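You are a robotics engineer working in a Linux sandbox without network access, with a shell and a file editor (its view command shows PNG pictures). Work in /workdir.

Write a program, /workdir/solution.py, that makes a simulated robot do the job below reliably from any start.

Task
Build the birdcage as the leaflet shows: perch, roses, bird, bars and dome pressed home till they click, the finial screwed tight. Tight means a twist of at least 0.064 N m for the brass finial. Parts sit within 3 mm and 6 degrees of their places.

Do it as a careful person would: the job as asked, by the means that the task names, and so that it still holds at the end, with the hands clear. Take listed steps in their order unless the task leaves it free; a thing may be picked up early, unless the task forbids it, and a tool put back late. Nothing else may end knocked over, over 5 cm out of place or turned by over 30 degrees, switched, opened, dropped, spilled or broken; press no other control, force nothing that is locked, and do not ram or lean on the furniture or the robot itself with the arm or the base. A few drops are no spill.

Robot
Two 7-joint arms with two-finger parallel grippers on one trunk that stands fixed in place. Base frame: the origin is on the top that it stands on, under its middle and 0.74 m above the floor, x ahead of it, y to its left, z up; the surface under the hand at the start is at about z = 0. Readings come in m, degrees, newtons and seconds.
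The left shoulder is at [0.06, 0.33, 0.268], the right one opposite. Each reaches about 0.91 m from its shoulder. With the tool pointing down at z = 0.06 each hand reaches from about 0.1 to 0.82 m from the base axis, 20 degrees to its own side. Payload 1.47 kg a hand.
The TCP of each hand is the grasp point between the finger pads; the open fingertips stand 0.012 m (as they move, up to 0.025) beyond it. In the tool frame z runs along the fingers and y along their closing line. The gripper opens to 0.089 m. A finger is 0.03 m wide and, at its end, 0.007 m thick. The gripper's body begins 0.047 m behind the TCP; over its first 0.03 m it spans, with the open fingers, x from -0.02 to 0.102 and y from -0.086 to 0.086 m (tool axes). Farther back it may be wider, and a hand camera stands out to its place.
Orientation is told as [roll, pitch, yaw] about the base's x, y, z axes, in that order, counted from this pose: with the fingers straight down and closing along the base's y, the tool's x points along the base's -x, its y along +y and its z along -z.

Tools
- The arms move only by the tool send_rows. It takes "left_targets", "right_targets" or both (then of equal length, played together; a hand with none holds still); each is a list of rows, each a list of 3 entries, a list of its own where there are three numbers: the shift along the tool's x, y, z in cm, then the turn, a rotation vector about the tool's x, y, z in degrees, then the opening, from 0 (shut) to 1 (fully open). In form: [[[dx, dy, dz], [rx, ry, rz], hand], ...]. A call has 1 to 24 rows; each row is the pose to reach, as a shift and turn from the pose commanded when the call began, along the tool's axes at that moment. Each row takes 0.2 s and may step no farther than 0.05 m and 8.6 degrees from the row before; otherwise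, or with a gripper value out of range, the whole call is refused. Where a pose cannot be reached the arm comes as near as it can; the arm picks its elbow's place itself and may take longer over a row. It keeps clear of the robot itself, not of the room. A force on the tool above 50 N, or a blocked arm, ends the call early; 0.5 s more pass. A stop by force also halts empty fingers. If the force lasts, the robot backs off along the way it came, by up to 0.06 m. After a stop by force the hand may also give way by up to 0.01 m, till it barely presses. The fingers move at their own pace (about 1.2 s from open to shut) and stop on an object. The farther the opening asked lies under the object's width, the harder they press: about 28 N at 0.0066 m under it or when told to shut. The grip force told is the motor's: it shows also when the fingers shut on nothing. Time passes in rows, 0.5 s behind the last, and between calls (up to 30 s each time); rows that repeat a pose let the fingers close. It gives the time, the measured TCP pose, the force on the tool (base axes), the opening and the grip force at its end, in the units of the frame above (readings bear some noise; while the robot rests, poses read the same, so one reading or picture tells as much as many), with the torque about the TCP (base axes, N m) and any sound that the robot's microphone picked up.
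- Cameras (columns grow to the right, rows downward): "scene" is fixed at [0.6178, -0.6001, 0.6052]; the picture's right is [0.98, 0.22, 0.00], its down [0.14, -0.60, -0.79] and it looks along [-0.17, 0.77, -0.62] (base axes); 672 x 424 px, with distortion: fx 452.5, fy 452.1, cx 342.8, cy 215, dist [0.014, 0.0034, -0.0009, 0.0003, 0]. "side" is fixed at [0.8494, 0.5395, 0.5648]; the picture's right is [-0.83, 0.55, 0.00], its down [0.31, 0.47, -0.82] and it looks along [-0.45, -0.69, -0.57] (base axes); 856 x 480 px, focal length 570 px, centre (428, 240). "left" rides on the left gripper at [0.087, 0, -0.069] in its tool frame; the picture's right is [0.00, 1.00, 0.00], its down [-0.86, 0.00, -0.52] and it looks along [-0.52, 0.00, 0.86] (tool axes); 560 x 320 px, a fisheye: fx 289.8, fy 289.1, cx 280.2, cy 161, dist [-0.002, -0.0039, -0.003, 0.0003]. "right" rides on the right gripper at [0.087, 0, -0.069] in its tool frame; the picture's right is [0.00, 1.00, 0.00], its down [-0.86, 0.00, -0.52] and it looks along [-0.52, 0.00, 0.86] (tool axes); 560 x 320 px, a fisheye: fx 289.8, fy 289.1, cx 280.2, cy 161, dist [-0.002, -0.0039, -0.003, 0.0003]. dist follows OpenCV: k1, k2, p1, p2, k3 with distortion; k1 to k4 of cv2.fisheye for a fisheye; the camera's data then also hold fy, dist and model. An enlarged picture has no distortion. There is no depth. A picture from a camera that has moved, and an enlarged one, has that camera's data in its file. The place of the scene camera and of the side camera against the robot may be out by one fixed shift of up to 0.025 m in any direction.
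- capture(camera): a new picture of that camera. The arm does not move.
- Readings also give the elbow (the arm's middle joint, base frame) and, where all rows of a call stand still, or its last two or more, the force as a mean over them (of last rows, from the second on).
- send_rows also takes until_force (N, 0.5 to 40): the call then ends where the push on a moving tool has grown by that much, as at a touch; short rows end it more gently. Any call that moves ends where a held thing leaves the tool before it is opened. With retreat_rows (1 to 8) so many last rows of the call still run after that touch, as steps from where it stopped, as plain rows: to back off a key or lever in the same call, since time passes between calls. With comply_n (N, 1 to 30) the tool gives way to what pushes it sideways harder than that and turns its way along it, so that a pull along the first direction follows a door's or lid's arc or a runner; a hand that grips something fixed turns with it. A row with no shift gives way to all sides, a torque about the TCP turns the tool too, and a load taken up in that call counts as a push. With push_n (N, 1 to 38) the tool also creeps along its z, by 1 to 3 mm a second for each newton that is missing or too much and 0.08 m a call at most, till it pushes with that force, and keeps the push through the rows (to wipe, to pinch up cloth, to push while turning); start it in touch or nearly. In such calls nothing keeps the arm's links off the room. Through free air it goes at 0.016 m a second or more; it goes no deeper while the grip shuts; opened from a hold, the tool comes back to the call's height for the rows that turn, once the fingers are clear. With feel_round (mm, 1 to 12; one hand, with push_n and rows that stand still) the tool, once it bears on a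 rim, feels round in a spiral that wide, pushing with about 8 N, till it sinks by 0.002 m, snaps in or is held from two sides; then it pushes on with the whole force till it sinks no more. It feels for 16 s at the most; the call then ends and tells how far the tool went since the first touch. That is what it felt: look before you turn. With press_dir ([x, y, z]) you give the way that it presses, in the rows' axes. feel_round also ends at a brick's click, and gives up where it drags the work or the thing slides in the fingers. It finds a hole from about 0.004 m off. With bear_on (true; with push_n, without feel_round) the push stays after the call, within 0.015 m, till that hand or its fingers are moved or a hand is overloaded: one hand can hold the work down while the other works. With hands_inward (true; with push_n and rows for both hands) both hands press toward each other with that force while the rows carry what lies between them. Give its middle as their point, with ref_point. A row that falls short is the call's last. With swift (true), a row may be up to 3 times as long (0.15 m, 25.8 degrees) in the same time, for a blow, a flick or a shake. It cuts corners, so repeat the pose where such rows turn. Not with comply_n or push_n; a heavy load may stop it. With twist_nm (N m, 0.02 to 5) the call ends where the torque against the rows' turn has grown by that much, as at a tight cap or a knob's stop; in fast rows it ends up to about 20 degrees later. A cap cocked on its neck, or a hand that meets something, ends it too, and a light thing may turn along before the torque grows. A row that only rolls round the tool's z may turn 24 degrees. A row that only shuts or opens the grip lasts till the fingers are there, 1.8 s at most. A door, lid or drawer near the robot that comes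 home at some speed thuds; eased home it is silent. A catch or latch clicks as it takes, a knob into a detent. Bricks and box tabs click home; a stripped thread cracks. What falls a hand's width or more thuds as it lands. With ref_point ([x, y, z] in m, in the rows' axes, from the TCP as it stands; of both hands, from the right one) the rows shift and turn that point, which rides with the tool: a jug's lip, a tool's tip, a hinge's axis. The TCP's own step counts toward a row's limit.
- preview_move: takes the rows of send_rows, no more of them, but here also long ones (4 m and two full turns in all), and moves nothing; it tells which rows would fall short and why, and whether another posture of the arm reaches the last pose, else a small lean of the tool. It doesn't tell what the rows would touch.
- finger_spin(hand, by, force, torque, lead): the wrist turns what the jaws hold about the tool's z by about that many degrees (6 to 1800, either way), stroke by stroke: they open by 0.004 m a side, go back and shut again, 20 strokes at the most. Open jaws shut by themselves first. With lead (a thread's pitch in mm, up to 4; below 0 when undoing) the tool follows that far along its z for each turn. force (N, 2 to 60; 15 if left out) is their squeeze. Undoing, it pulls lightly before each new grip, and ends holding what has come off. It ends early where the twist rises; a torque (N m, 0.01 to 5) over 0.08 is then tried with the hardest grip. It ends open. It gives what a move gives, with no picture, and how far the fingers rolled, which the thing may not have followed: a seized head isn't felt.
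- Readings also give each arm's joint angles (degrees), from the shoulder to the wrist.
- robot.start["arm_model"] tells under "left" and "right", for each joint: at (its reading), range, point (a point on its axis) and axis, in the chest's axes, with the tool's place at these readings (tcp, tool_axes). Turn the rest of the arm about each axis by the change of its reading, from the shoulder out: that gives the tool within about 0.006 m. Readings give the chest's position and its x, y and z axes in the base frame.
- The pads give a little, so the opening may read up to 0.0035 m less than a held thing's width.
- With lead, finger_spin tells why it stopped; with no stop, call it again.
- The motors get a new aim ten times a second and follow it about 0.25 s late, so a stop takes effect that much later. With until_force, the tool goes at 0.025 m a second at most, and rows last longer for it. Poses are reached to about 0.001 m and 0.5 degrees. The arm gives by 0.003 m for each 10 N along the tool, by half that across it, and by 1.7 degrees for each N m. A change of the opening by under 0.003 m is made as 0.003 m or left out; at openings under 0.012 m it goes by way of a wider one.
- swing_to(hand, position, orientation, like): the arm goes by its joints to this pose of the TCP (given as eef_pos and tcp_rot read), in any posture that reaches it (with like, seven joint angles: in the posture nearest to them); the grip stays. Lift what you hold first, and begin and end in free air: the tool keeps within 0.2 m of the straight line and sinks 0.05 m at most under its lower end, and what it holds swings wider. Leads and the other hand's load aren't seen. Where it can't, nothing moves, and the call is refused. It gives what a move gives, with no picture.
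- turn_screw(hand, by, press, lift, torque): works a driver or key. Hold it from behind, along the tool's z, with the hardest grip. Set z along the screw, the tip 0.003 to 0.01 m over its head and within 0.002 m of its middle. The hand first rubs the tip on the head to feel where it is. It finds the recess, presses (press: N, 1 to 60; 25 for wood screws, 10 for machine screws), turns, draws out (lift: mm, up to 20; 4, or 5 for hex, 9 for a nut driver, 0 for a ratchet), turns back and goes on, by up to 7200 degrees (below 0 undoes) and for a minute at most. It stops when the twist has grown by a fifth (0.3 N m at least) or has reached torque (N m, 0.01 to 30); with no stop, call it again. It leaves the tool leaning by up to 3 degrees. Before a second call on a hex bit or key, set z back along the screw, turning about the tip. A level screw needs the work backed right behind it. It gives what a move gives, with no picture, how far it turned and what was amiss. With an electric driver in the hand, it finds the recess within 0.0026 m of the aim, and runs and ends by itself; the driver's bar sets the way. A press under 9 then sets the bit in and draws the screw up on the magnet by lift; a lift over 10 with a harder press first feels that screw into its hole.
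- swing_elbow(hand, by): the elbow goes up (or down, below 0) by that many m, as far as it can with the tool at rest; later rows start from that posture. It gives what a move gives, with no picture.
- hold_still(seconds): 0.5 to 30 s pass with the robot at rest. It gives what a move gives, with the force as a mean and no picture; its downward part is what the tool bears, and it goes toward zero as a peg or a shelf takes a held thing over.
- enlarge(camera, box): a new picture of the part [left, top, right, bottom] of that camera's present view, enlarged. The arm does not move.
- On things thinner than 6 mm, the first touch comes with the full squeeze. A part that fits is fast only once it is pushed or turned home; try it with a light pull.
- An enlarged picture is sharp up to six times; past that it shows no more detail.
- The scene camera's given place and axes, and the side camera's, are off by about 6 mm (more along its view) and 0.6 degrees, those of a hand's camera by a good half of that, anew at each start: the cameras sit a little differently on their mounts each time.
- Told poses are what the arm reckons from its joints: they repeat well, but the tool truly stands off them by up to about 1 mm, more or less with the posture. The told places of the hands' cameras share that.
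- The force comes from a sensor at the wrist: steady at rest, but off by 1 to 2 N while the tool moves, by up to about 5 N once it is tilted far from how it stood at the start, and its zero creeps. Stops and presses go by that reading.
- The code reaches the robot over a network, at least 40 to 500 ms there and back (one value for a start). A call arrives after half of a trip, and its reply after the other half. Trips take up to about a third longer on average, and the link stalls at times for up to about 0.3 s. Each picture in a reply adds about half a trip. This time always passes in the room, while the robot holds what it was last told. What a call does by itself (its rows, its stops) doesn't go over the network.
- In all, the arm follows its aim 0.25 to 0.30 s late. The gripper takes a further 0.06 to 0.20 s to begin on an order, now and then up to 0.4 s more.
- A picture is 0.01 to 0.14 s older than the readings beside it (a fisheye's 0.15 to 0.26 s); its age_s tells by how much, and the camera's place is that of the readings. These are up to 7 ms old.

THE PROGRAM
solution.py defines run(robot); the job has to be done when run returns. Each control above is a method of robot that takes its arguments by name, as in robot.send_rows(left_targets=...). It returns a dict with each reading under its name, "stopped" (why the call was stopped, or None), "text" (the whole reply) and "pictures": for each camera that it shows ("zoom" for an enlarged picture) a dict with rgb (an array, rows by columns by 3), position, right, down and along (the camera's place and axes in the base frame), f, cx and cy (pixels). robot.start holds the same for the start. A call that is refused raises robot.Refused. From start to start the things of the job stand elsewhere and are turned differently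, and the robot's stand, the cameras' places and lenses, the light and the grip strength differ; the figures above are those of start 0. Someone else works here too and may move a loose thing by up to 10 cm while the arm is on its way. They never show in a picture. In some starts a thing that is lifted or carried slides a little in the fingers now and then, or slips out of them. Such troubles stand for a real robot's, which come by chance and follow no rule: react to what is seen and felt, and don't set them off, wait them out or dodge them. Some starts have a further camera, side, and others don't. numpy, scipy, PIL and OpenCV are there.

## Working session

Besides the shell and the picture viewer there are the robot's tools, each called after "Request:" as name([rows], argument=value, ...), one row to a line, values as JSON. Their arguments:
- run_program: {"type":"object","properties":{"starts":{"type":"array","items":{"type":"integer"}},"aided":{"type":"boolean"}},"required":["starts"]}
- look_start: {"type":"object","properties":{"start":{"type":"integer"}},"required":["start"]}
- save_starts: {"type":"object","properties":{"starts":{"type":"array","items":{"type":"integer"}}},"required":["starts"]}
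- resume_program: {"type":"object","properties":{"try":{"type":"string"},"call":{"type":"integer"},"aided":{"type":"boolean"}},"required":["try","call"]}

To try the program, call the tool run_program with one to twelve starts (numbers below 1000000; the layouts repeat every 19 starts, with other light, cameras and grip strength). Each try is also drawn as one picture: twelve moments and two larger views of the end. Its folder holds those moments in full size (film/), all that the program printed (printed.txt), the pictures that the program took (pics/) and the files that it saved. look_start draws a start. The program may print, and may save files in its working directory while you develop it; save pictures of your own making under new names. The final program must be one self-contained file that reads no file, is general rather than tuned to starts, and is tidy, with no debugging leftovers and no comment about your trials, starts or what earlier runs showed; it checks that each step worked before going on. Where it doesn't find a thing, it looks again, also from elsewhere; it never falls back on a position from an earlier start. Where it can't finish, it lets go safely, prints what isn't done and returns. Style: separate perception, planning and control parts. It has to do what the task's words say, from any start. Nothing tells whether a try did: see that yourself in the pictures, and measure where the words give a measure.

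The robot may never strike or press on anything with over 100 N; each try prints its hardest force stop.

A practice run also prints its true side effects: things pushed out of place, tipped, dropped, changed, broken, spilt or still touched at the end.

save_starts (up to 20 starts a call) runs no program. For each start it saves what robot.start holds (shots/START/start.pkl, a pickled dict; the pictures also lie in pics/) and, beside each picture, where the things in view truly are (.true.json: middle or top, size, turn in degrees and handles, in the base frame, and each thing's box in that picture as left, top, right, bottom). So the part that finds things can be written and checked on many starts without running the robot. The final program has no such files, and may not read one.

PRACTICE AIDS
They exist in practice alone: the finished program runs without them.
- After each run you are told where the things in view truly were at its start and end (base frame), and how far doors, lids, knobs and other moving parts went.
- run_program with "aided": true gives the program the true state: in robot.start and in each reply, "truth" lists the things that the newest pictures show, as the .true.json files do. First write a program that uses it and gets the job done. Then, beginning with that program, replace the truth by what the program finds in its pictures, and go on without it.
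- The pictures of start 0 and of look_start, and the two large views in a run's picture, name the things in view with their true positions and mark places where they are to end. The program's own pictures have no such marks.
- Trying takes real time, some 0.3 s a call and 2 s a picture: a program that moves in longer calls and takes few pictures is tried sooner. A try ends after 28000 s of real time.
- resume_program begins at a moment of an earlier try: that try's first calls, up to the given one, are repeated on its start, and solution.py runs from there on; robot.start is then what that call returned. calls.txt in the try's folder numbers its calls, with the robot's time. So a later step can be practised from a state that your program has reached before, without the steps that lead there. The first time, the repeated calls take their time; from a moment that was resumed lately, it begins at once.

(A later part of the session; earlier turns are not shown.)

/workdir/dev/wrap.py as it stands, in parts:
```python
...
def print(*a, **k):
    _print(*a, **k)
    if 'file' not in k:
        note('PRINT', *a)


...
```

Request:
run_program(starts=[169,170,171,172,173,174,175,176,177,178,179,180])

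```text
start 169: the program ran to its end; ended at 1552 s after 935 calls; force stops 0; side effects: none; picture: runs/056_start169/film.png
truly, at the start (base frame, m): green cage ring middle [0.475, -0.205, 0.024], turned 90.0 degrees; turned perch middle [0.513, 0.001, 0.019], turned 148.0 degrees; china bluebird middle [0.537, -0.046, 0.021], turned -174.0 degrees; mauve paper rose middle [0.525, 0.054, 0.026], turned 90.0 degrees; mauve paper rose middle [0.55, 0.136, 0.022], turned 56.0 degrees; cage bar middle [0.345, -0.125, 0.076], turned 90.0 degrees; cage bar middle [0.345, -0.17, 0.076], turned 90.0 degrees; cage bar middle [0.345, -0.215, 0.076], turned 90.0 degrees; cage bar middle [0.345, -0.26, 0.076], turned 90.0 degrees; cage bar middle [0.345, 0.125, 0.076], turned 90.0 degrees; cage bar middle [0.345, 0.17, 0.076], turned 90.0 degrees; cage bar middle [0.345, 0.215, 0.076], turned 90.0 degrees; cage bar middle [0.345, 0.26, 0.076], turned 90.0 degrees; wire dome middle [0.453, 0.151, 0.05], turned 162.0 degrees; brass finial middle [0.295, 0.275, 0.025], turned 79.0 degrees; green cage plinth middle [0.38, 0.0, 0.02], turned 90.0 degrees
truly, at the end (base frame, m): green cage ring middle [0.379, -0.001, 0.133], turned 42.0 degrees; turned perch middle [0.379, -0.001, 0.043], turned 169.0 degrees; china bluebird middle [0.379, 0.002, 0.079], turned 87.0 degrees; mauve paper rose middle [0.4, 0.019, 0.03], turned 177.0 degrees; mauve paper rose middle [0.397, -0.022, 0.03], turned -23.0 degrees; cage bar middle [0.357, -0.048, 0.077], turned -123.0 degrees; cage bar middle [0.332, 0.021, 0.077], turned 87.0 degrees; cage bar middle [0.401, 0.046, 0.077], turned 148.0 degrees; cage bar middle [0.361, 0.048, 0.077], turned 102.0 degrees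; cage bar middle [0.397, -0.049, 0.077], turned -31.0 degrees; cage bar middle [0.428, 0.017, 0.077], turned 149.0 degrees; cage bar middle [0.33, -0.019, 0.077], turned 0.0 degrees; cage bar middle [0.426, -0.022, 0.077], turned 101.0 degrees; wire dome middle [0.379, -0.001, 0.169], turned 87.0 degrees; brass finial middle [0.379, -0.001, 0.213], turned -165.0 degrees
The birdcage is built.

start 170: the program ran to its end; ended at 1778 s after 981 calls; force stops 0; side effects: none; picture: runs/056_start170/film.png
truly, at the start (base frame, m): green cage ring middle [0.475, -0.205, 0.024], turned 90.0 degrees; turned perch middle [0.525, -0.085, 0.041], turned 90.0 degrees; china bluebird middle [0.484, -0.092, 0.021], turned 80.0 degrees; mauve paper rose middle [0.555, -0.017, 0.022], turned -115.0 degrees; mauve paper rose middle [0.56, 0.142, 0.022], turned -123.0 degrees; cage bar middle [0.345, -0.125, 0.076], turned 90.0 degrees; cage bar middle [0.345, -0.17, 0.076], turned 90.0 degrees; cage bar middle [0.345, -0.215, 0.076], turned 90.0 degrees; cage bar middle [0.345, -0.26, 0.076], turned 90.0 degrees; cage bar middle [0.345, 0.125, 0.076], turned 90.0 degrees; cage bar middle [0.345, 0.17, 0.076], turned 90.0 degrees; cage bar middle [0.345, 0.215, 0.076], turned 90.0 degrees; cage bar middle [0.345, 0.26, 0.076], turned 90.0 degrees; wire dome middle [0.424, 0.169, 0.05], turned -88.0 degrees; brass finial middle [0.532, 0.259, 0.025], turned -168.0 degrees; green cage plinth middle [0.38, 0.0, 0.02], turned 90.0 degrees
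truly, at the end (base frame, m): green cage ring middle [0.38, 0.0, 0.133], turned 179.0 degrees; turned perch middle [0.38, 0.0, 0.043], turned 79.0 degrees; china bluebird middle [0.381, 0.003, 0.079], turned 89.0 degrees; mauve paper rose middle [0.4, 0.022, 0.03], turned -56.0 degrees; mauve paper rose middle [0.401, -0.021, 0.03], turned -167.0 degrees; cage bar middle [0.4, -0.048, 0.077], turned -70.0 degrees; cage bar middle [0.428, -0.02, 0.077], turned 53.0 degrees; cage bar middle [0.36, -0.048, 0.077], turned -73.0 degrees; cage bar middle [0.333, 0.02, 0.077], turned -32.0 degrees; cage bar middle [0.361, 0.048, 0.077], turned -73.0 degrees; cage bar middle [0.429, 0.02, 0.077], turned 148.0 degrees; cage bar middle [0.401, 0.048, 0.077], turned 108.0 degrees; cage bar middle [0.332, -0.019, 0.077], turned 149.0 degrees; wire dome middle [0.38, 0.0, 0.169], turned 179.0 degrees; brass finial middle [0.38, 0.0, 0.213], turned -82.0 degrees
The bar slipped out of the fingers.
The birdcage is built.

start 171: the program ran to its end; ended at 1755 s after 956 calls; force stops 0; side effects: none; picture: runs/056_start171/film.png
truly, at the start (base frame, m): green cage ring middle [0.475, -0.205, 0.024], turned 90.0 degrees; turned perch middle [0.535, -0.073, 0.019], turned 60.0 degrees; china bluebird middle [0.547, 0.015, 0.021], turned 158.0 degrees; mauve paper rose middle [0.404, -0.096, 0.022], turned -78.0 degrees; mauve paper rose middle [0.299, 0.14, 0.022], turned 21.0 degrees; cage bar middle [0.345, -0.125, 0.076], turned 90.0 degrees; cage bar middle [0.345, -0.17, 0.076], turned 90.0 degrees; cage bar middle [0.345, -0.215, 0.076], turned 90.0 degrees; cage bar middle [0.345, -0.26, 0.076], turned 90.0 degrees; cage bar middle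 [0.345, 0.125, 0.076], turned 90.0 degrees; cage bar middle [0.345, 0.17, 0.076], turned 90.0 degrees; cage bar middle [0.345, 0.215, 0.076], turned 90.0 degrees; cage bar middle [0.345, 0.26, 0.076], turned 90.0 degrees; wire dome middle [0.46, 0.205, 0.05], turned 90.0 degrees; brass finial middle [0.546, 0.258, 0.025], turned 126.0 degrees; green cage plinth middle [0.38, 0.0, 0.02], turned 90.0 degrees
truly, at the end (base frame, m): green cage ring middle [0.38, -0.001, 0.133], turned 42.0 degrees; turned perch middle [0.38, -0.001, 0.043], turned 97.0 degrees; china bluebird middle [0.38, 0.002, 0.079], turned 87.0 degrees; mauve paper rose middle [0.399, -0.023, 0.03], turned 175.0 degrees; mauve paper rose middle [0.401, 0.018, 0.03], turned 66.0 degrees; cage bar middle [0.427, -0.024, 0.077], turned 147.0 degrees; cage bar middle [0.397, -0.05, 0.077], turned 11.0 degrees; cage bar middle [0.362, 0.048, 0.077], turned -32.0 degrees; cage bar middle [0.358, -0.048, 0.077], turned 175.0 degrees; cage bar middle [0.429, 0.016, 0.077], turned -94.0 degrees; cage bar middle [0.402, 0.046, 0.077], turned 116.0 degrees; cage bar middle [0.333, 0.021, 0.077], turned 42.0 degrees; cage bar middle [0.331, -0.019, 0.077], turned 83.0 degrees; wire dome middle [0.38, -0.001, 0.169], turned 41.0 degrees; brass finial middle [0.38, -0.001, 0.213], turned -150.0 degrees
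The birdcage is built.

start 172: the program ran to its end; ended at 1740 s after 1007 calls; force stops 0; side effects: none; picture: runs/056_start172/film.png
truly, at the start (base frame, m): green cage ring middle [0.475, -0.205, 0.024], turned 90.0 degrees; turned perch middle [0.444, -0.12, 0.019], turned -160.0 degrees; china bluebird middle [0.61, -0.075, 0.01], turned 97.0 degrees; mauve paper rose middle [0.478, -0.004, 0.022], turned -131.0 degrees; mauve paper rose middle [0.539, 0.012, 0.022], turned -63.0 degrees; cage bar middle [0.345, -0.125, 0.076], turned 90.0 degrees; cage bar middle [0.345, -0.17, 0.076], turned 90.0 degrees; cage bar middle [0.345, -0.215, 0.076], turned 90.0 degrees; cage bar middle [0.345, -0.26, 0.076], turned 90.0 degrees; cage bar middle [0.345, 0.125, 0.076], turned 90.0 degrees; cage bar middle [0.345, 0.17, 0.076], turned 90.0 degrees; cage bar middle [0.345, 0.215, 0.076], turned 90.0 degrees; cage bar middle [0.345, 0.26, 0.076], turned 90.0 degrees; wire dome middle [0.445, 0.162, 0.05], turned 3.0 degrees; brass finial middle [0.446, 0.342, 0.014], turned 35.0 degrees; green cage plinth middle [0.38, 0.0, 0.02], turned 90.0 degrees
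truly, at the end (base frame, m): green cage ring middle [0.381, -0.002, 0.133], turned 178.0 degrees; turned perch middle [0.381, -0.002, 0.043], turned -97.0 degrees; china bluebird middle [0.381, 0.001, 0.079], turned 89.0 degrees; mauve paper rose middle [0.401, -0.024, 0.03], turned 164.0 degrees; mauve paper rose middle [0.401, 0.019, 0.03], turned -78.0 degrees; cage bar middle [0.333, 0.019, 0.077], turned -122.0 degrees; cage bar middle [0.362, 0.046, 0.077], turned 89.0 degrees; cage bar middle [0.333, -0.021, 0.077], turned -74.0 degrees; cage bar middle [0.429, 0.017, 0.077], turned 150.0 degrees; cage bar middle [0.429, -0.023, 0.077], turned 60.0 degrees; cage bar middle [0.402, 0.045, 0.077], turned -179.0 degrees; cage bar middle [0.36, -0.05, 0.077], turned -28.0 degrees; cage bar middle [0.4, -0.051, 0.077], turned -137.0 degrees; wire dome middle [0.381, -0.002, 0.169], turned -137.0 degrees; brass finial middle [0.381, -0.002, 0.213], turned -151.0 degrees
The birdcage is built.

start 173: the program ran to its end; ended at 1656 s after 980 calls; force stops 0; side effects: none; picture: runs/056_start173/film.png
truly, at the start (base frame, m): green cage ring middle [0.475, -0.205, 0.024], turned 90.0 degrees; turned perch middle [0.531, -0.114, 0.019], turned 160.0 degrees; china bluebird middle [0.553, -0.008, 0.021], turned -157.0 degrees; mauve paper rose middle [0.563, 0.181, 0.022], turned -148.0 degrees; mauve paper rose middle [0.525, 0.116, 0.026], turned 90.0 degrees; cage bar middle [0.345, -0.125, 0.076], turned 90.0 degrees; cage bar middle [0.345, -0.17, 0.076], turned 90.0 degrees; cage bar middle [0.345, -0.215, 0.076], turned 90.0 degrees; cage bar middle [0.345, -0.26, 0.076], turned 90.0 degrees; cage bar middle [0.345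, 0.125, 0.076], turned 90.0 degrees; cage bar middle [0.345, 0.17, 0.076], turned 90.0 degrees; cage bar middle [0.345, 0.215, 0.076], turned 90.0 degrees; cage bar middle [0.345, 0.26, 0.076], turned 90.0 degrees; wire dome middle [0.46, 0.205, 0.05], turned 90.0 degrees; brass finial middle [0.464, 0.351, 0.014], turned -95.0 degrees; birdcage leaflet middle [0.17, -0.018, 0.133], turned 91.0 degrees
truly, at the end (base frame, m): green cage ring middle [0.38, -0.001, 0.133], turned 178.0 degrees; turned perch middle [0.38, -0.001, 0.043], turned -116.0 degrees; china bluebird middle [0.38, 0.001, 0.079], turned 90.0 degrees; mauve paper rose middle [0.4, -0.023, 0.03], turned 163.0 degrees; mauve paper rose middle [0.401, 0.019, 0.03], turned 162.0 degrees; cage bar middle [0.428, -0.022, 0.077], turned -65.0 degrees; cage bar middle [0.399, -0.05, 0.077], turned -62.0 degrees; cage bar middle [0.361, 0.047, 0.077], turned 87.0 degrees; cage bar middle [0.332, 0.019, 0.077], turned -67.0 degrees; cage bar middle [0.359, -0.049, 0.077], turned 13.0 degrees; cage bar middle [0.428, 0.018, 0.077], turned 88.0 degrees; cage bar middle [0.4, 0.046, 0.077], turned -91.0 degrees; cage bar middle [0.332, -0.021, 0.077], turned 11.0 degrees; wire dome middle [0.38, -0.001, 0.169], turned -47.0 degrees; brass finial middle [0.38, -0.001, 0.213], turned -100.0 degrees
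The right hand met something on its way in.
The birdcage is built.

start 174: the program ran to its end; ended at 2143 s after 1104 calls; force stops 0; side effects: none; picture: runs/056_start174/film.png
truly, at the start (base frame, m): green cage ring middle [0.475, -0.205, 0.024], turned 90.0 degrees; turned perch middle [0.475, -0.08, 0.019], turned -11.0 degrees; china bluebird middle [0.293, 0.053, 0.021], turned 93.0 degrees; mauve paper rose middle [0.549, 0.083, 0.022], turned 100.0 degrees; mauve paper rose middle [0.298, 0.171, 0.022], turned -153.0 degrees; cage bar middle [0.345, -0.125, 0.076], turned 90.0 degrees; cage bar middle [0.345, -0.17, 0.076], turned 90.0 degrees; cage bar middle [0.345, -0.215, 0.076], turned 90.0 degrees; cage bar middle [0.345, -0.26, 0.076], turned 90.0 degrees; cage bar middle [0.345, 0.125, 0.076], turned 90.0 degrees; cage bar middle [0.345, 0.17, 0.076], turned 90.0 degrees; cage bar middle [0.345, 0.215, 0.076], turned 90.0 degrees; cage bar middle [0.345, 0.26, 0.076], turned 90.0 degrees; wire dome middle [0.46, 0.205, 0.05], turned 90.0 degrees; brass finial middle [0.513, 0.354, 0.014], turned -92.0 degrees; green cage plinth middle [0.38, 0.0, 0.02], turned 90.0 degrees
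truly, at the end (base frame, m): green cage ring middle [0.38, -0.002, 0.133], turned -137.0 degrees; turned perch middle [0.38, -0.002, 0.043], turned -55.0 degrees; china bluebird middle [0.38, 0.001, 0.079], turned 89.0 degrees; mauve paper rose middle [0.4, -0.024, 0.03], turned 146.0 degrees; mauve paper rose middle [0.401, 0.019, 0.03], turned -119.0 degrees; cage bar middle [0.359, -0.049, 0.077], turned -17.0 degrees; cage bar middle [0.361, 0.047, 0.077], turned 75.0 degrees; cage bar middle [0.427, -0.023, 0.077], turned 180.0 degrees; cage bar middle [0.399, -0.05, 0.077], turned 100.0 degrees; cage bar middle [0.332, 0.019, 0.077], turned -179.0 degrees; cage bar middle [0.428, 0.017, 0.077], turned 170.0 degrees; cage bar middle [0.331, -0.02, 0.077], turned 119.0 degrees; cage bar middle [0.401, 0.046, 0.077], turned -117.0 degrees; wire dome middle [0.38, -0.002, 0.169], turned -137.0 degrees; brass finial middle [0.38, -0.002, 0.213], turned -96.0 degrees
The perch slipped out of the fingers.
The bar slipped out of the fingers.
The birdcage is built.

start 175: the program ran to its end; ended at 1842 s after 933 calls; force stops 0; side effects: none; picture: runs/056_start175/film.png
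truly, at the start (base frame, m): green cage ring middle [0.475, -0.205, 0.024], turned 90.0 degrees; turned perch middle [0.482, -0.034, 0.019], turned 96.0 degrees; china bluebird middle [0.525, -0.012, 0.035], turned 90.0 degrees; mauve paper rose middle [0.558, 0.087, 0.022], turned 65.0 degrees; mauve paper rose middle [0.47, -0.099, 0.022], turned -128.0 degrees; cage bar middle [0.345, -0.125, 0.076], turned 90.0 degrees; cage bar middle [0.345, -0.17, 0.076], turned 90.0 degrees; cage bar middle [0.345, -0.215, 0.076], turned 90.0 degrees; cage bar middle [0.345, -0.26, 0.076], turned 90.0 degrees; cage bar middle [0.345, 0.125, 0.076], turned 90.0 degrees; cage bar middle [0.345, 0.17, 0.076], turned 90.0 degrees; cage bar middle [0.345, 0.215, 0.076], turned 90.0 degrees; cage bar middle [0.345, 0.26, 0.076], turned 90.0 degrees; wire dome middle [0.46, 0.205, 0.05], turned 90.0 degrees; brass finial middle [0.349, 0.317, 0.025], turned -28.0 degrees; green cage plinth middle [0.38, 0.0, 0.02], turned 90.0 degrees
truly, at the end (base frame, m): green cage ring middle [0.38, -0.003, 0.133], turned -2.0 degrees; turned perch middle [0.38, -0.002, 0.043], turned 161.0 degrees; china bluebird middle [0.38, 0.0, 0.079], turned 90.0 degrees; mauve paper rose middle [0.401, 0.018, 0.03], turned 127.0 degrees; mauve paper rose middle [0.4, -0.024, 0.03], turned 142.0 degrees; cage bar middle [0.359, -0.05, 0.077], turned 73.0 degrees; cage bar middle [0.332, -0.021, 0.077], turned -105.0 degrees; cage bar middle [0.401, 0.045, 0.077], turned 121.0 degrees; cage bar middle [0.333, 0.019, 0.077], turned 103.0 degrees; cage bar middle [0.428, -0.023, 0.077], turned 165.0 degrees; cage bar middle [0.362, 0.046, 0.077], turned -59.0 degrees; cage bar middle [0.429, 0.016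, 0.077], turned -118.0 degrees; cage bar middle [0.399, -0.051, 0.077], turned -44.0 degrees; wire dome middle [0.38, -0.003, 0.169], turned -48.0 degrees; brass finial middle [0.38, -0.003, 0.213], turned 73.0 degrees
The birdcage is built.

start 176: the program ran to its end; ended at 1671 s after 971 calls; force stops 0; side effects: none; picture: runs/056_start176/film.png
truly, at the start (base frame, m): green cage ring middle [0.475, -0.205, 0.024], turned 90.0 degrees; turned perch middle [0.432, -0.106, 0.019], turned -121.0 degrees; china bluebird middle [0.486, -0.117, 0.021], turned -8.0 degrees; mauve paper rose middle [0.554, 0.05, 0.022], turned -31.0 degrees; mauve paper rose middle [0.388, 0.107, 0.022], turned 164.0 degrees; cage bar middle [0.345, -0.125, 0.076], turned 90.0 degrees; cage bar middle [0.345, -0.17, 0.076], turned 90.0 degrees; cage bar middle [0.345, -0.215, 0.076], turned 90.0 degrees; cage bar middle [0.345, -0.26, 0.076], turned 90.0 degrees; cage bar middle [0.345, 0.125, 0.076], turned 90.0 degrees; cage bar middle [0.345, 0.17, 0.076], turned 90.0 degrees; cage bar middle [0.345, 0.215, 0.076], turned 90.0 degrees; cage bar middle [0.345, 0.26, 0.076], turned 90.0 degrees; wire dome middle [0.486, 0.176, 0.05], turned 162.0 degrees; brass finial middle [0.329, 0.364, 0.009], turned 110.0 degrees; green cage plinth middle [0.38, 0.0, 0.02], turned 90.0 degrees
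truly, at the end (base frame, m): green cage ring middle [0.38, 0.0, 0.133], turned 132.0 degrees; turned perch middle [0.38, 0.0, 0.043], turned -60.0 degrees; china bluebird middle [0.38, 0.003, 0.079], turned 88.0 degrees; mauve paper rose middle [0.399, -0.021, 0.03], turned -63.0 degrees; mauve paper rose middle [0.4, 0.02, 0.03], turned 42.0 degrees; cage bar middle [0.358, -0.047, 0.077], turned -166.0 degrees; cage bar middle [0.362, 0.049, 0.077], turned 42.0 degrees; cage bar middle [0.429, 0.018, 0.077], turned -167.0 degrees; cage bar middle [0.331, -0.018, 0.077], turned 54.0 degrees; cage bar middle [0.398, -0.049, 0.077], turned 178.0 degrees; cage bar middle [0.333, 0.022, 0.077], turned -79.0 degrees; cage bar middle [0.402, 0.047, 0.077], turned -76.0 degrees; cage bar middle [0.427, -0.022, 0.077], turned 11.0 degrees; wire dome middle [0.38, 0.0, 0.169], turned -3.0 degrees; brass finial middle [0.38, 0.0, 0.213], turned -96.0 degrees
The birdcage is built.

start 177: the program ran to its end; ended at 1843 s after 958 calls; force stops 0; side effects: none; picture: runs/056_start177/film.png
truly, at the start (base frame, m): green cage ring middle [0.475, -0.205, 0.024], turned 90.0 degrees; turned perch middle [0.357, 0.088, 0.019], turned -169.0 degrees; china bluebird middle [0.546, -0.008, 0.021], turned -59.0 degrees; mauve paper rose middle [0.525, 0.054, 0.026], turned 90.0 degrees; mauve paper rose middle [0.305, 0.179, 0.022], turned 136.0 degrees; cage bar middle [0.345, -0.125, 0.076], turned 90.0 degrees; cage bar middle [0.345, -0.17, 0.076], turned 90.0 degrees; cage bar middle [0.345, -0.215, 0.076], turned 90.0 degrees; cage bar middle [0.345, -0.26, 0.076], turned 90.0 degrees; cage bar middle [0.345, 0.125, 0.076], turned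 90.0 degrees; cage bar middle [0.345, 0.17, 0.076], turned 90.0 degrees; cage bar middle [0.345, 0.215, 0.076], turned 90.0 degrees; cage bar middle [0.345, 0.26, 0.076], turned 90.0 degrees; wire dome middle [0.491, 0.185, 0.05], turned 90.0 degrees; brass finial middle [0.48, 0.314, 0.025], turned -163.0 degrees; green cage plinth middle [0.38, 0.0, 0.02], turned 90.0 degrees
truly, at the end (base frame, m): green cage ring middle [0.38, -0.001, 0.133], turned 41.0 degrees; turned perch middle [0.38, -0.001, 0.043], turned 141.0 degrees; china bluebird middle [0.38, 0.002, 0.079], turned 86.0 degrees; mauve paper rose middle [0.398, -0.023, 0.03], turned 40.0 degrees; mauve paper rose middle [0.401, 0.019, 0.03], turned 163.0 degrees; cage bar middle [0.427, -0.023, 0.077], turned -169.0 degrees; cage bar middle [0.357, -0.047, 0.077], turned 175.0 degrees; cage bar middle [0.363, 0.049, 0.077], turned -64.0 degrees; cage bar middle [0.397, -0.05, 0.077], turned 26.0 degrees; cage bar middle [0.331, -0.018, 0.077], turned 85.0 degrees; cage bar middle [0.429, 0.017, 0.077], turned -112.0 degrees; cage bar middle [0.333, 0.022, 0.077], turned -66.0 degrees; cage bar middle [0.402, 0.046, 0.077], turned -5.0 degrees; wire dome middle [0.38, -0.001, 0.169], turned 41.0 degrees; brass finial middle [0.38, -0.001, 0.213], turned -79.0 degrees
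The birdcage is built.

start 178: the program ran to its end; ended at 1504 s after 945 calls; force stops 0; side effects: none; picture: runs/056_start178/film.png
truly, at the start (base frame, m): green cage ring middle [0.475, -0.205, 0.024], turned 90.0 degrees; turned perch middle [0.531, -0.039, 0.019], turned 139.0 degrees; china bluebird middle [0.481, -0.071, 0.021], turned 96.0 degrees; mauve paper rose middle [0.486, 0.005, 0.022], turned 115.0 degrees; mauve paper rose middle [0.525, 0.116, 0.026], turned 90.0 degrees; cage bar middle [0.345, -0.125, 0.076], turned 90.0 degrees; cage bar middle [0.345, -0.17, 0.076], turned 90.0 degrees; cage bar middle [0.345, -0.215, 0.076], turned 90.0 degrees; cage bar middle [0.345, -0.26, 0.076], turned 90.0 degrees; cage bar middle [0.345, 0.125, 0.076], turned 90.0 degrees; cage bar middle [0.345, 0.17, 0.076], turned 90.0 degrees; cage bar middle [0.345, 0.215, 0.076], turned 90.0 degrees; cage bar middle [0.345, 0.26, 0.076], turned 90.0 degrees; wire dome middle [0.46, 0.205, 0.05], turned 90.0 degrees; brass finial middle [0.484, 0.291, 0.025], turned 4.0 degrees; green cage plinth middle [0.38, 0.0, 0.02], turned 90.0 degrees
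truly, at the end (base frame, m): green cage ring middle [0.379, -0.005, 0.133], turned 45.0 degrees; turned perch middle [0.379, -0.004, 0.043], turned -165.0 degrees; china bluebird middle [0.379, -0.001, 0.079], turned 92.0 degrees; mauve paper rose middle [0.399, 0.017, 0.03], turned -171.0 degrees; mauve paper rose middle [0.399, -0.025, 0.03], turned 43.0 degrees; cage bar middle [0.399, -0.052, 0.077], turned 4.0 degrees; cage bar middle [0.36, -0.053, 0.077], turned 51.0 degrees; cage bar middle [0.358, 0.044, 0.077], turned 79.0 degrees; cage bar middle [0.427, -0.023, 0.077], turned 19.0 degrees; cage bar middle [0.331, 0.015, 0.077], turned 85.0 degrees; cage bar middle [0.427, 0.016, 0.077], turned 74.0 degrees; cage bar middle [0.398, 0.044, 0.077], turned 119.0 degrees; cage bar middle [0.331, -0.025, 0.077], turned 165.0 degrees; wire dome middle [0.379, -0.005, 0.169], turned -45.0 degrees; brass finial middle [0.379, -0.005, 0.213], turned 91.0 degrees
The birdcage is built.

start 179: the program ran to its end; ended at 2190 s after 1157 calls; force stops 0; side effects: none; picture: runs/056_start179/film.png
truly, at the start (base frame, m): green cage ring middle [0.475, -0.205, 0.024], turned 90.0 degrees; turned perch middle [0.485, -0.027, 0.019], turned 33.0 degrees; china bluebird middle [0.547, 0.062, 0.021], turned 69.0 degrees; mauve paper rose middle [0.482, -0.077, 0.022], turned -178.0 degrees; mauve paper rose middle [0.296, 0.186, 0.022], turned 6.0 degrees; cage bar middle [0.345, -0.125, 0.076], turned 90.0 degrees; cage bar middle [0.345, -0.17, 0.076], turned 90.0 degrees; cage bar middle [0.345, -0.215, 0.076], turned 90.0 degrees; cage bar middle [0.345, -0.26, 0.076], turned 90.0 degrees; cage bar middle [0.345, 0.125, 0.076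], turned 90.0 degrees; cage bar middle [0.345, 0.17, 0.076], turned 90.0 degrees; cage bar middle [0.345, 0.215, 0.076], turned 90.0 degrees; cage bar middle [0.345, 0.26, 0.076], turned 90.0 degrees; wire dome middle [0.51, 0.193, 0.05], turned 90.0 degrees; brass finial middle [0.444, 0.345, 0.014], turned -6.0 degrees; green cage plinth middle [0.38, 0.0, 0.02], turned 90.0 degrees
truly, at the end (base frame, m): green cage ring middle [0.38, -0.003, 0.133], turned -93.0 degrees; turned perch middle [0.381, -0.003, 0.043], turned -14.0 degrees; china bluebird middle [0.381, 0.0, 0.079], turned 88.0 degrees; mauve paper rose middle [0.401, 0.018, 0.03], turned -25.0 degrees; mauve paper rose middle [0.399, -0.024, 0.03], turned -39.0 degrees; cage bar middle [0.398, -0.052, 0.077], turned -80.0 degrees; cage bar middle [0.428, -0.025, 0.077], turned -34.0 degrees; cage bar middle [0.333, 0.019, 0.077], turned 163.0 degrees; cage bar middle [0.363, 0.046, 0.077], turned -141.0 degrees; cage bar middle [0.358, -0.05, 0.077], turned 70.0 degrees; cage bar middle [0.403, 0.044, 0.077], turned 162.0 degrees; cage bar middle [0.429, 0.015, 0.077], turned 134.0 degrees; cage bar middle [0.332, -0.02, 0.077], turned -2.0 degrees; wire dome middle [0.38, -0.003, 0.169], turned -93.0 degrees; brass finial middle [0.38, -0.003, 0.213], turned 170.0 degrees
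The rose is not where it was seen.
The rose is not to be made out in the fingers.
The rose slipped out of the fingers.
The rose slipped out of the fingers.
The birdcage is built.

start 180: the program ran to its end; ended at 1969 s after 956 calls; force stops 0; side effects: none; picture: runs/056_start180/film.png
truly, at the start (base frame, m): green cage ring middle [0.475, -0.205, 0.024], turned 90.0 degrees; turned perch middle [0.557, -0.09, 0.019], turned -147.0 degrees; china bluebird middle [0.487, 0.0, 0.021], turned 56.0 degrees; mauve paper rose middle [0.49, -0.105, 0.022], turned 33.0 degrees; mauve paper rose middle [0.3, 0.211, 0.022], turned -140.0 degrees; cage bar middle [0.345, -0.125, 0.076], turned 90.0 degrees; cage bar middle [0.345, -0.17, 0.076], turned 90.0 degrees; cage bar middle [0.345, -0.215, 0.076], turned 90.0 degrees; cage bar middle [0.345, -0.26, 0.076], turned 90.0 degrees; cage bar middle [0.345, 0.125, 0.076], turned 90.0 degrees; cage bar middle [0.345, 0.17, 0.076], turned 90.0 degrees; cage bar middle [0.345, 0.215, 0.076], turned 90.0 degrees; cage bar middle [0.345, 0.26, 0.076], turned 90.0 degrees; wire dome middle [0.495, 0.207, 0.05], turned -157.0 degrees; brass finial middle [0.263, 0.301, 0.014], turned -122.0 degrees; birdcage leaflet middle [0.164, -0.002, 0.133], turned 90.0 degrees
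truly, at the end (base frame, m): green cage ring middle [0.381, 0.0, 0.133], turned 89.0 degrees; turned perch middle [0.38, 0.0, 0.043], turned -30.0 degrees; china bluebird middle [0.38, 0.003, 0.079], turned 88.0 degrees; mauve paper rose middle [0.4, -0.02, 0.03], turned -57.0 degrees; mauve paper rose middle [0.4, 0.022, 0.03], turned -79.0 degrees; cage bar middle [0.4, -0.048, 0.077], turned 16.0 degrees; cage bar middle [0.332, -0.019, 0.077], turned -59.0 degrees; cage bar middle [0.361, 0.049, 0.077], turned -135.0 degrees; cage bar middle [0.36, -0.048, 0.077], turned -120.0 degrees; cage bar middle [0.332, 0.021, 0.077], turned 134.0 degrees; cage bar middle [0.401, 0.048, 0.077], turned -119.0 degrees; cage bar middle [0.429, 0.02, 0.077], turned -41.0 degrees; cage bar middle [0.428, -0.02, 0.077], turned -105.0 degrees; wire dome middle [0.381, 0.0, 0.169], turned 179.0 degrees; brass finial middle [0.381, 0.0, 0.213], turned 42.0 degrees
The birdcage is built.
```

```bash
cd /workdir; ls runs/056_start179 | head; ls runs/056_start179/pics | wc -l; grep -n -v "send_rows\|hold_still\|swing_to" runs/056_start179/calls.txt | sed -n 1,90p | awk '{printf "%s %s %s | ", $1,$2,$4} NR%6==0{print ""}'; ls runs/056_start179/pics | sed -n 1,200p | grep png | tr '\n' ' ' | cut -c1-2500
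```

```text
calls.txt
film
film.png
pics
printed.txt
solution.py
406
4:4 6.4 capture | 5:5 7.1 enlarge | 6:6 7.6 enlarge | 9:9 10.6 capture | 10:10 11.1 enlarge | 11:11 11.5 enlarge | 
14:14 15.7 capture | 15:15 16.2 enlarge | 16:16 16.6 enlarge | 20:20 23.3 capture | 21:21 23.7 enlarge | 22:22 24.2 enlarge | 
25:25 27.5 capture | 26:26 27.9 enlarge | 27:27 28.4 enlarge | 30:30 31.9 capture | 31:31 32.3 enlarge | 32:32 32.8 enlarge | 
36:36 41.4 enlarge | 39:39 47.0 enlarge | 42:42 51.9 enlarge | 48:48 65.8 enlarge | 51:51 70.7 enlarge | 54:54 75.4 enlarge | 
60:60 112.7 enlarge | 64:64 123.5 enlarge | 74:74 144.5 enlarge | 76:76 146.2 enlarge | 88:88 172.6 enlarge | 91:91 177.4 enlarge | 
94:94 182.3 enlarge | 98:98 189.9 enlarge | 101:101 194.6 enlarge | 124:124 240.8 enlarge | 127:127 249.1 enlarge | 131:131 256.4 enlarge | 
136:136 265.0 capture | 137:137 265.4 enlarge | 138:138 265.9 enlarge | 141:141 269.0 capture | 142:142 269.4 enlarge | 143:143 269.9 enlarge | 
146:146 273.1 capture | 147:147 273.6 enlarge | 148:148 274.0 enlarge | 153:153 282.1 capture | 154:154 282.5 enlarge | 155:155 283.0 enlarge | 
158:158 286.2 capture | 159:159 286.6 enlarge | 160:160 287.1 enlarge | 163:163 290.7 capture | 164:164 291.1 enlarge | 165:165 291.6 enlarge | 
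170:170 321.1 enlarge | 174:174 329.4 enlarge | 178:178 342.1 enlarge | 192:192 371.0 enlarge | 197:197 379.3 enlarge | 200:200 384.0 enlarge | 
204:204 392.0 enlarge | 208:208 398.3 enlarge | 237:237 460.8 enlarge | 241:241 469.0 enlarge | 246:246 478.7 enlarge | 258:258 506.4 enlarge | 
267:267 530.1 capture | 268:268 530.5 enlarge | 269:269 531.0 enlarge | 272:272 534.9 capture | 273:273 535.3 enlarge | 274:274 535.8 enlarge | 
277:277 539.1 capture | 278:278 539.5 enlarge | 279:279 540.0 enlarge | 284:284 548.0 capture | 285:285 548.5 enlarge | 286:286 549.0 enlarge | 
289:289 552.3 capture | 290:290 552.7 enlarge | 291:291 553.2 enlarge | 294:294 556.6 capture | 295:295 557.2 enlarge | 296:296 557.6 enlarge | 
301:301 596.2 enlarge | 304:304 601.5 enlarge | 308:308 607.5 enlarge | 317:317 623.5 capture | 318:318 623.9 enlarge | 319:319 624.3 enlarge | 
000_left.png 000_right.png 000_scene.png 000_side.png 005_left.png 006_zoom.png 007_zoom.png 010_left.png 011_zoom.png 012_zoom.png 016_left.png 017_zoom.png 018_zoom.png 024_right.png 025_zoom.png 026_zoom.png 030_right.png 031_zoom.png 032_zoom.png 035_right.png 036_zoom.png 038_zoom.png 043_zoom.png 047_zoom.png 051_zoom.png 059_zoom.png 063_zoom.png 066_zoom.png 075_zoom.png 080_zoom.png 093_zoom.png 095_zoom.png 1001_zoom.png 1004_zoom.png 1022_zoom.png 1026_zoom.png 1033_zoom.png 1037_zoom.png 1041_zoom.png 1045_zoom.png 1067_zoom.png 1071_zoom.png 1085_zoom.png 1089_zoom.png 1100_zoom.png 1103_zoom.png 1106_zoom.png 110_zoom.png 1111_zoom.png 1114_zoom.png 114_zoom.png 117_zoom.png 122_zoom.png 125_zoom.png 152_zoom.png 156_zoom.png 160_zoom.png 166_left.png 167_zoom.png 168_zoom.png 171_left.png 172_zoom.png 173_zoom.png 176_left.png 177_zoom.png 178_zoom.png 184_right.png 185_zoom.png 186_zoom.png 189_right.png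 190_zoom.png 191_zoom.png 194_right.png 195_zoom.png 196_zoom.png 202_zoom.png 206_zoom.png 211_zoom.png 226_zoom.png 232_zoom.png 235_zoom.png 239_zoom.png 243_zoom.png 275_zoom.png 279_zoom.png 285_zoom.png 298_zoom.png 308_left.png 309_zoom.png 310_zoom.png 313_left.png 314_zoom.png 315_zoom.png 318_left.png 319_zoom.png 320_zoom.png 325_right.png 326_zoom.png 327_zoom.png 330_right.png 
```

View /workdir/runs/056_start179/film.png

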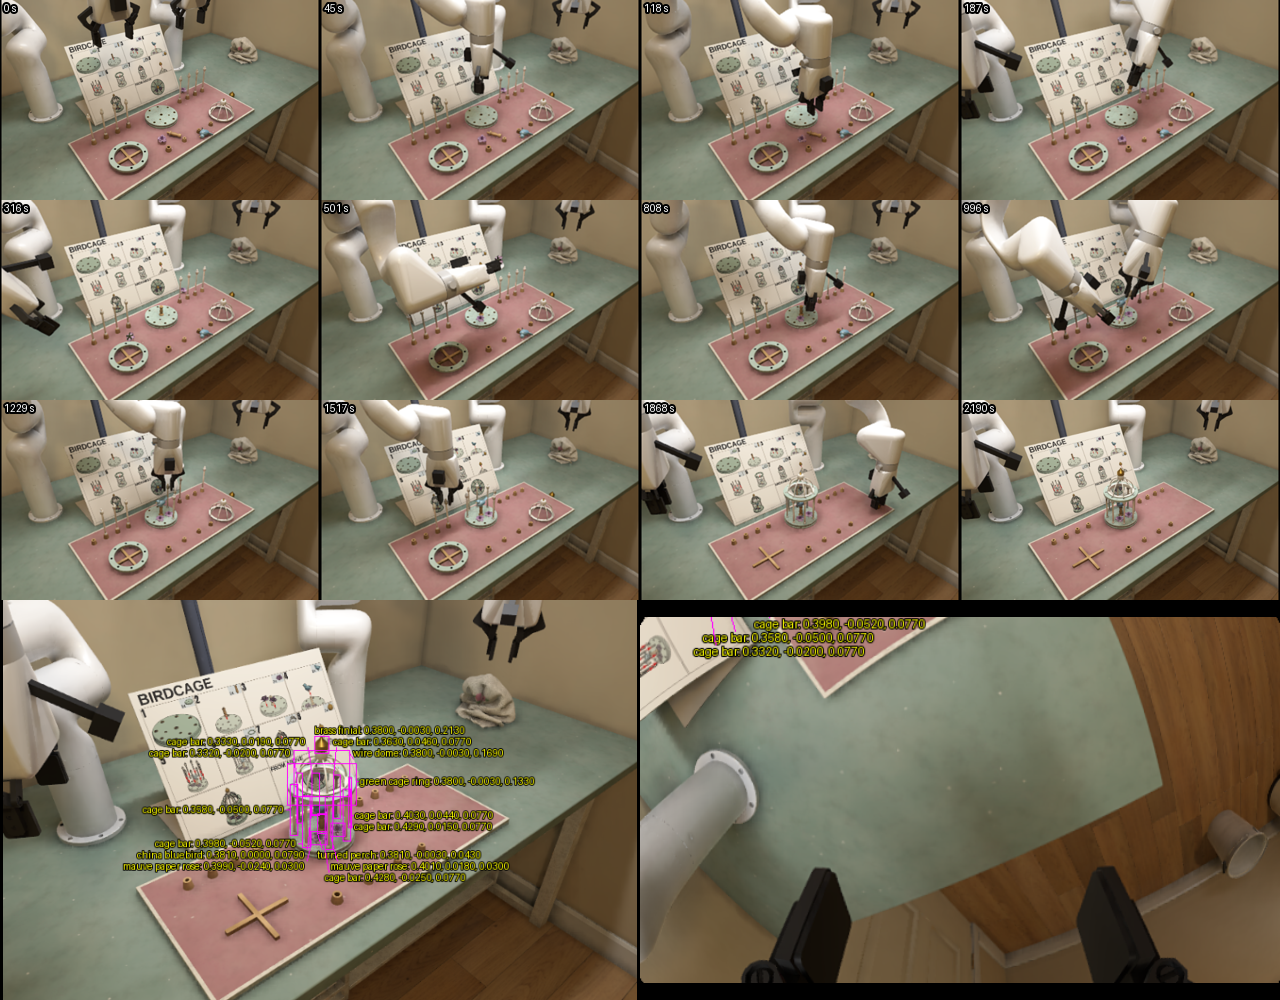

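```bash
cd /workdir && cmp solution.py /tmp/final_056.py && echo same && wc -l solution.py && python3 -c "import ast;ast.parse(open('solution.py').read());print('parses')"; grep -n -i -E "open\(|pickle|truth|\.json|imwrite|start [0-9]+|trial|debug" solution.py | head -20; ls; ls -d */ | head -50
```

```text
same
2317 solution.py
parses
B
L
X3
build.py
dev
dump.py
grid.py
pics
runs
shots
solution.py
src
src_030
start0
v
x
dev/
pics/
runs/
shots/
src/
src_030/
start0/
v/
x/
```

```bash
cd /workdir && ls runs | tail -14; d=$(ls -d runs/056_start179); ls $d; echo; cat $d/printed.txt | head -60; echo; wc -l $d/calls.txt; sed -n 225,325p $d/calls.txt | cut -c1-170
```

```text
054_start166
055_start163
056_start169
056_start170
056_start171
056_start172
056_start173
056_start174
056_start175
056_start176
056_start177
056_start178
056_start179
056_start180
calls.txt
film
film.png
pics
printed.txt
solution.py

The rose is not where it was seen.
The rose is not to be made out in the fingers.
The rose slipped out of the fingers.
The rose slipped out of the fingers.
The birdcage is built.

1149 runs/056_start179/calls.txt
225 429.6 s swing_to
226 431.2 s send_rows
227 434.6 s send_rows
228 435.8 s send_rows
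229 437.1 s send_rows
230 438.3 s send_rows
231 439.4 s send_rows
232 441.2 s send_rows
233 451.9 s send_rows
234 457.6 s swing_to
235 459.3 s send_rows
236 460.5 s hold_still
237 460.8 s enlarge
238 465.8 s swing_to
239 467.4 s send_rows
240 468.7 s hold_still
241 469.0 s enlarge
242 473.0 s send_rows
243 475.8 s swing_to
244 477.0 s send_rows
245 478.4 s hold_still
246 478.7 s enlarge
247 480.2 s send_rows
248 483.0 s send_rows
249 484.9 s send_rows
250 486.5 s send_rows
251 488.4 s send_rows
252 495.9 s send_rows
253 497.2 s send_rows
254 500.1 s swing_to
255 501.4 s send_rows
256 504.8 s swing_to
257 506.1 s hold_still
258 506.4 s enlarge
259 510.3 s swing_to
260 513.4 s swing_to
261 519.0 s send_rows
262 522.2 s send_rows
263 524.1 s send_rows
264 526.7 s swing_to
265 528.5 s swing_to
266 529.8 s hold_still
267 530.1 s capture
268 530.5 s enlarge
269 531.0 s enlarge
270 533.2 s swing_to
271 534.6 s hold_still
272 534.9 s capture
273 535.3 s enlarge
274 535.8 s enlarge
275 537.5 s swing_to
276 538.8 s hold_still
277 539.1 s capture
278 539.5 s enlarge
279 540.0 s enlarge
280 542.6 s send_rows
281 544.7 s swing_to
282 546.5 s swing_to
283 547.8 s hold_still
284 548.0 s capture
285 548.5 s enlarge
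286 549.0 s enlarge
287 550.6 s swing_to
288 552.0 s hold_still
289 552.3 s capture
290 552.7 s enlarge
291 553.2 s enlarge
292 555.0 s swing_to
293 556.3 s hold_still
294 556.6 s capture
295 557.2 s enlarge
296 557.6 s enlarge
297 589.6 s send_rows
298 591.8 s swing_to
299 594.7 s swing_to
300 596.0 s hold_still
301 596.2 s enlarge
302 599.9 s swing_to
303 601.2 s hold_still
304 601.5 s enlarge
305 604.1 s send_rows
306 606.0 s swing_to
307 607.2 s hold_still
308 607.5 s enlarge
309 609.3 s send_rows
310 612.1 s send_rows
311 613.7 s send_rows
312 615.4 s send_rows
313 617.4 s send_rows
314 619.7 s send_rows
315 621.9 s swing_to
316 623.2 s hold_still
317 623.5 s capture
318 623.9 s enlarge
319 624.3 s enlarge
320 625.8 s swing_to
321 627.1 s hold_still
322 627.4 s capture
323 627.8 s enlarge
324 628.2 s enlarge
325 630.2 s swing_to
```

```bash
cd /workdir && for d in runs/056_start*; do echo "== $d"; cat $d/printed.txt | cut -c1-200; done
```

```text
== runs/056_start169
The birdcage is built.
== runs/056_start170
The bar slipped out of the fingers.
The birdcage is built.
== runs/056_start171
The birdcage is built.
== runs/056_start172
The birdcage is built.
== runs/056_start173
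The right hand met something on its way in.
The birdcage is built.
== runs/056_start174
The perch slipped out of the fingers.
The bar slipped out of the fingers.
The birdcage is built.
== runs/056_start175
The birdcage is built.
== runs/056_start176
The birdcage is built.
== runs/056_start177
The birdcage is built.
== runs/056_start178
The birdcage is built.
== runs/056_start179
The rose is not where it was seen.
The rose is not to be made out in the fingers.
The rose slipped out of the fingers.
The rose slipped out of the fingers.
The birdcage is built.
== runs/056_start180
The birdcage is built.
```

```bash
cd /workdir && ls runs/056_start179/pics | awk -F_ '{print $1}' | sort -u | wc -l; ls runs/056_start179/pics | grep -v json | sed -n 1,400p | tr '\n' ' ' | cut -c1-2500; echo; cat grid.py | head -30; grep -n "def firm_up" -A32 solution.py
```

```text
200
000_left.png 000_right.png 000_scene.png 000_side.png 005_left.png 006_zoom.png 007_zoom.png 010_left.png 011_zoom.png 012_zoom.png 016_left.png 017_zoom.png 018_zoom.png 024_right.png 025_zoom.png 026_zoom.png 030_right.png 031_zoom.png 032_zoom.png 035_right.png 036_zoom.png 038_zoom.png 043_zoom.png 047_zoom.png 051_zoom.png 059_zoom.png 063_zoom.png 066_zoom.png 075_zoom.png 080_zoom.png 093_zoom.png 095_zoom.png 1001_zoom.png 1004_zoom.png 1022_zoom.png 1026_zoom.png 1033_zoom.png 1037_zoom.png 1041_zoom.png 1045_zoom.png 1067_zoom.png 1071_zoom.png 1085_zoom.png 1089_zoom.png 1100_zoom.png 1103_zoom.png 1106_zoom.png 110_zoom.png 1111_zoom.png 1114_zoom.png 114_zoom.png 117_zoom.png 122_zoom.png 125_zoom.png 152_zoom.png 156_zoom.png 160_zoom.png 166_left.png 167_zoom.png 168_zoom.png 171_left.png 172_zoom.png 173_zoom.png 176_left.png 177_zoom.png 178_zoom.png 184_right.png 185_zoom.png 186_zoom.png 189_right.png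 190_zoom.png 191_zoom.png 194_right.png 195_zoom.png 196_zoom.png 202_zoom.png 206_zoom.png 211_zoom.png 226_zoom.png 232_zoom.png 235_zoom.png 239_zoom.png 243_zoom.png 275_zoom.png 279_zoom.png 285_zoom.png 298_zoom.png 308_left.png 309_zoom.png 310_zoom.png 313_left.png 314_zoom.png 315_zoom.png 318_left.png 319_zoom.png 320_zoom.png 325_right.png 326_zoom.png 327_zoom.png 330_right.png 331_zoom.png 332_zoom.png 335_right.png 337_zoom.png 338_zoom.png 344_zoom.png 347_zoom.png 351_zoom.png 361_left.png 362_zoom.png 363_zoom.png 366_left.png 367_zoom.png 368_zoom.png 371_left.png 372_zoom.png 373_zoom.png 377_right.png 378_zoom.png 379_zoom.png 382_right.png 383_zoom.png 384_zoom.png 387_right.png 388_zoom.png 389_zoom.png 395_zoom.png 398_zoom.png 402_zoom.png 414_zoom.png 442_zoom.png 447_zoom.png 450_zoom.png 454_zoom.png 458_zoom.png 488_zoom.png 492_zoom.png 502_zoom.png 504_zoom.png 517_zoom.png 520_zoom.png 523_zoom.png 527_zoom.png 530_zoom.png 554_zoom.png 558_zoom.png 569_zoom.png 573_zoom.png 576_zoom.png 580_zoom.png 583_zoom.png 606_zoom.png 610_zoom.png 622_zoom.png 625_zoom.png 628_zoom.png 633_zoom.png 637_zoom.png 661_zoom.png 665_zoom.png 678_zoom.png 681_zoom.png 684_zoom.png 689_zoom.png 692_zoom.png 715_zoom.png 719_zoom.png 731_zoom.png 734_zoom.png 737_zoom.png 743_zoom.png 747_zoom.png 770_zoom.png 774_zoom.png 785_zoom.png 789_zoom.png 792_zoom.png 797_zoom.png 800_zoom.png 822_zoom.png 826_zoom.png 839_zoom.png 842_zoom.png 845_zoom.png 849_zoom.png 852_zoom.png 879_zoom.png 883_zoom.png 896_zoom.png 899_zoom.png

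import cv2,numpy as np,sys
def grid(files,out,cols=2,w=None,label=True):
    ims=[cv2.imread(f) if isinstance(f,str) else f for f in files]
    w=w or ims[0].shape[1]
    h=max(int(round(i.shape[0]*w/i.shape[1])) for i in ims)
    o=[]
    for f,i in zip(files,ims):
        i=cv2.resize(i,(w,int(round(i.shape[0]*w/i.shape[1]))),interpolation=cv2.INTER_AREA if w<i.shape[1] else cv2.INTER_CUBIC)
        c=np.zeros((h,w,3),np.uint8); c[:i.shape[0]]=i
        if label and isinstance(f,str): cv2.putText(c,f.split('/')[-1][:-4],(3,14),0,0.45,(0,255,255),1)
        o.append(c)
    while len(o)%cols: o.append(np.zeros_like(o[0]))
    cv2.imwrite(out,np.vstack([np.hstack(o[i:i+cols]) for i in range(0,len(o),cols)]))
if __name__=='__main__':
    grid(sys.argv[4:],sys.argv[1],int(sys.argv[2]),int(sys.argv[3]))
1784:    def firm_up(self):
1785-        if self.reading('gripper_force') < 9:
1786-            self.grip(self.asked - LEAST_GRIP_STEP)
1787-
1788-    def grasp(self, kind, grasp, shared=False):
1789-        """Makes a grasp where the hand is: a light one on a rose's paper petals, the more so if it is held by the stem too."""
1790-        opening = self.asked
1791-        if kind is rose and grasp.width > 6 * MM:
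1792-            self.grip_lightly(grasp.width + (2 if grasp.rough else -4.7) * MM, 3 if shared else 13)
1793-        else:
1794-            self.grip(0)
1795-        if not self.holds() or not grasp.rough and abs(self.opening - grasp.width) > max(3.5 * MM, 0.18 * grasp.width):
1796-            self.grip(opening)
1797-            raise Mishap(f'the fingers did not close on the {kind.name}')
1798-        planned = inverse(self.pose) @ self.aim
1799-        centred = shifted(planned, -carry(planned, fingertips(grasp.width) * Z)[1] * Y)
1800-        self.load, self.held_by = Thing(kind, centred @ inverse(grasp.tool)), grasp
1801-
1802-    def let_go(self, slack):
1803-        self.load = None
1804-        self.grip(self.opening + 2 * slack)
1805-
1806-    def leave(self, slack, distance=STAND_OFF):
1807-        """Lets go and backs off along the fingers."""
1808-        self.let_go(slack)
1809-        self.move(backed(self.aim, distance), step=0.01)
1810-
1811-    def press(self, most_force, lowest):
1812-        """Pushes straight down, step by step, till a click, a force or a height."""
1813-        line = self.pose
1814-        inward = unit((self.arm.shoulder - line[:3, 3]) * (1, 1, 0))
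1815-        for _ in range(45):
1816-            if self.link.clicked or self.push[2] > most_force or self.pose[2, 3] < lowest:
```

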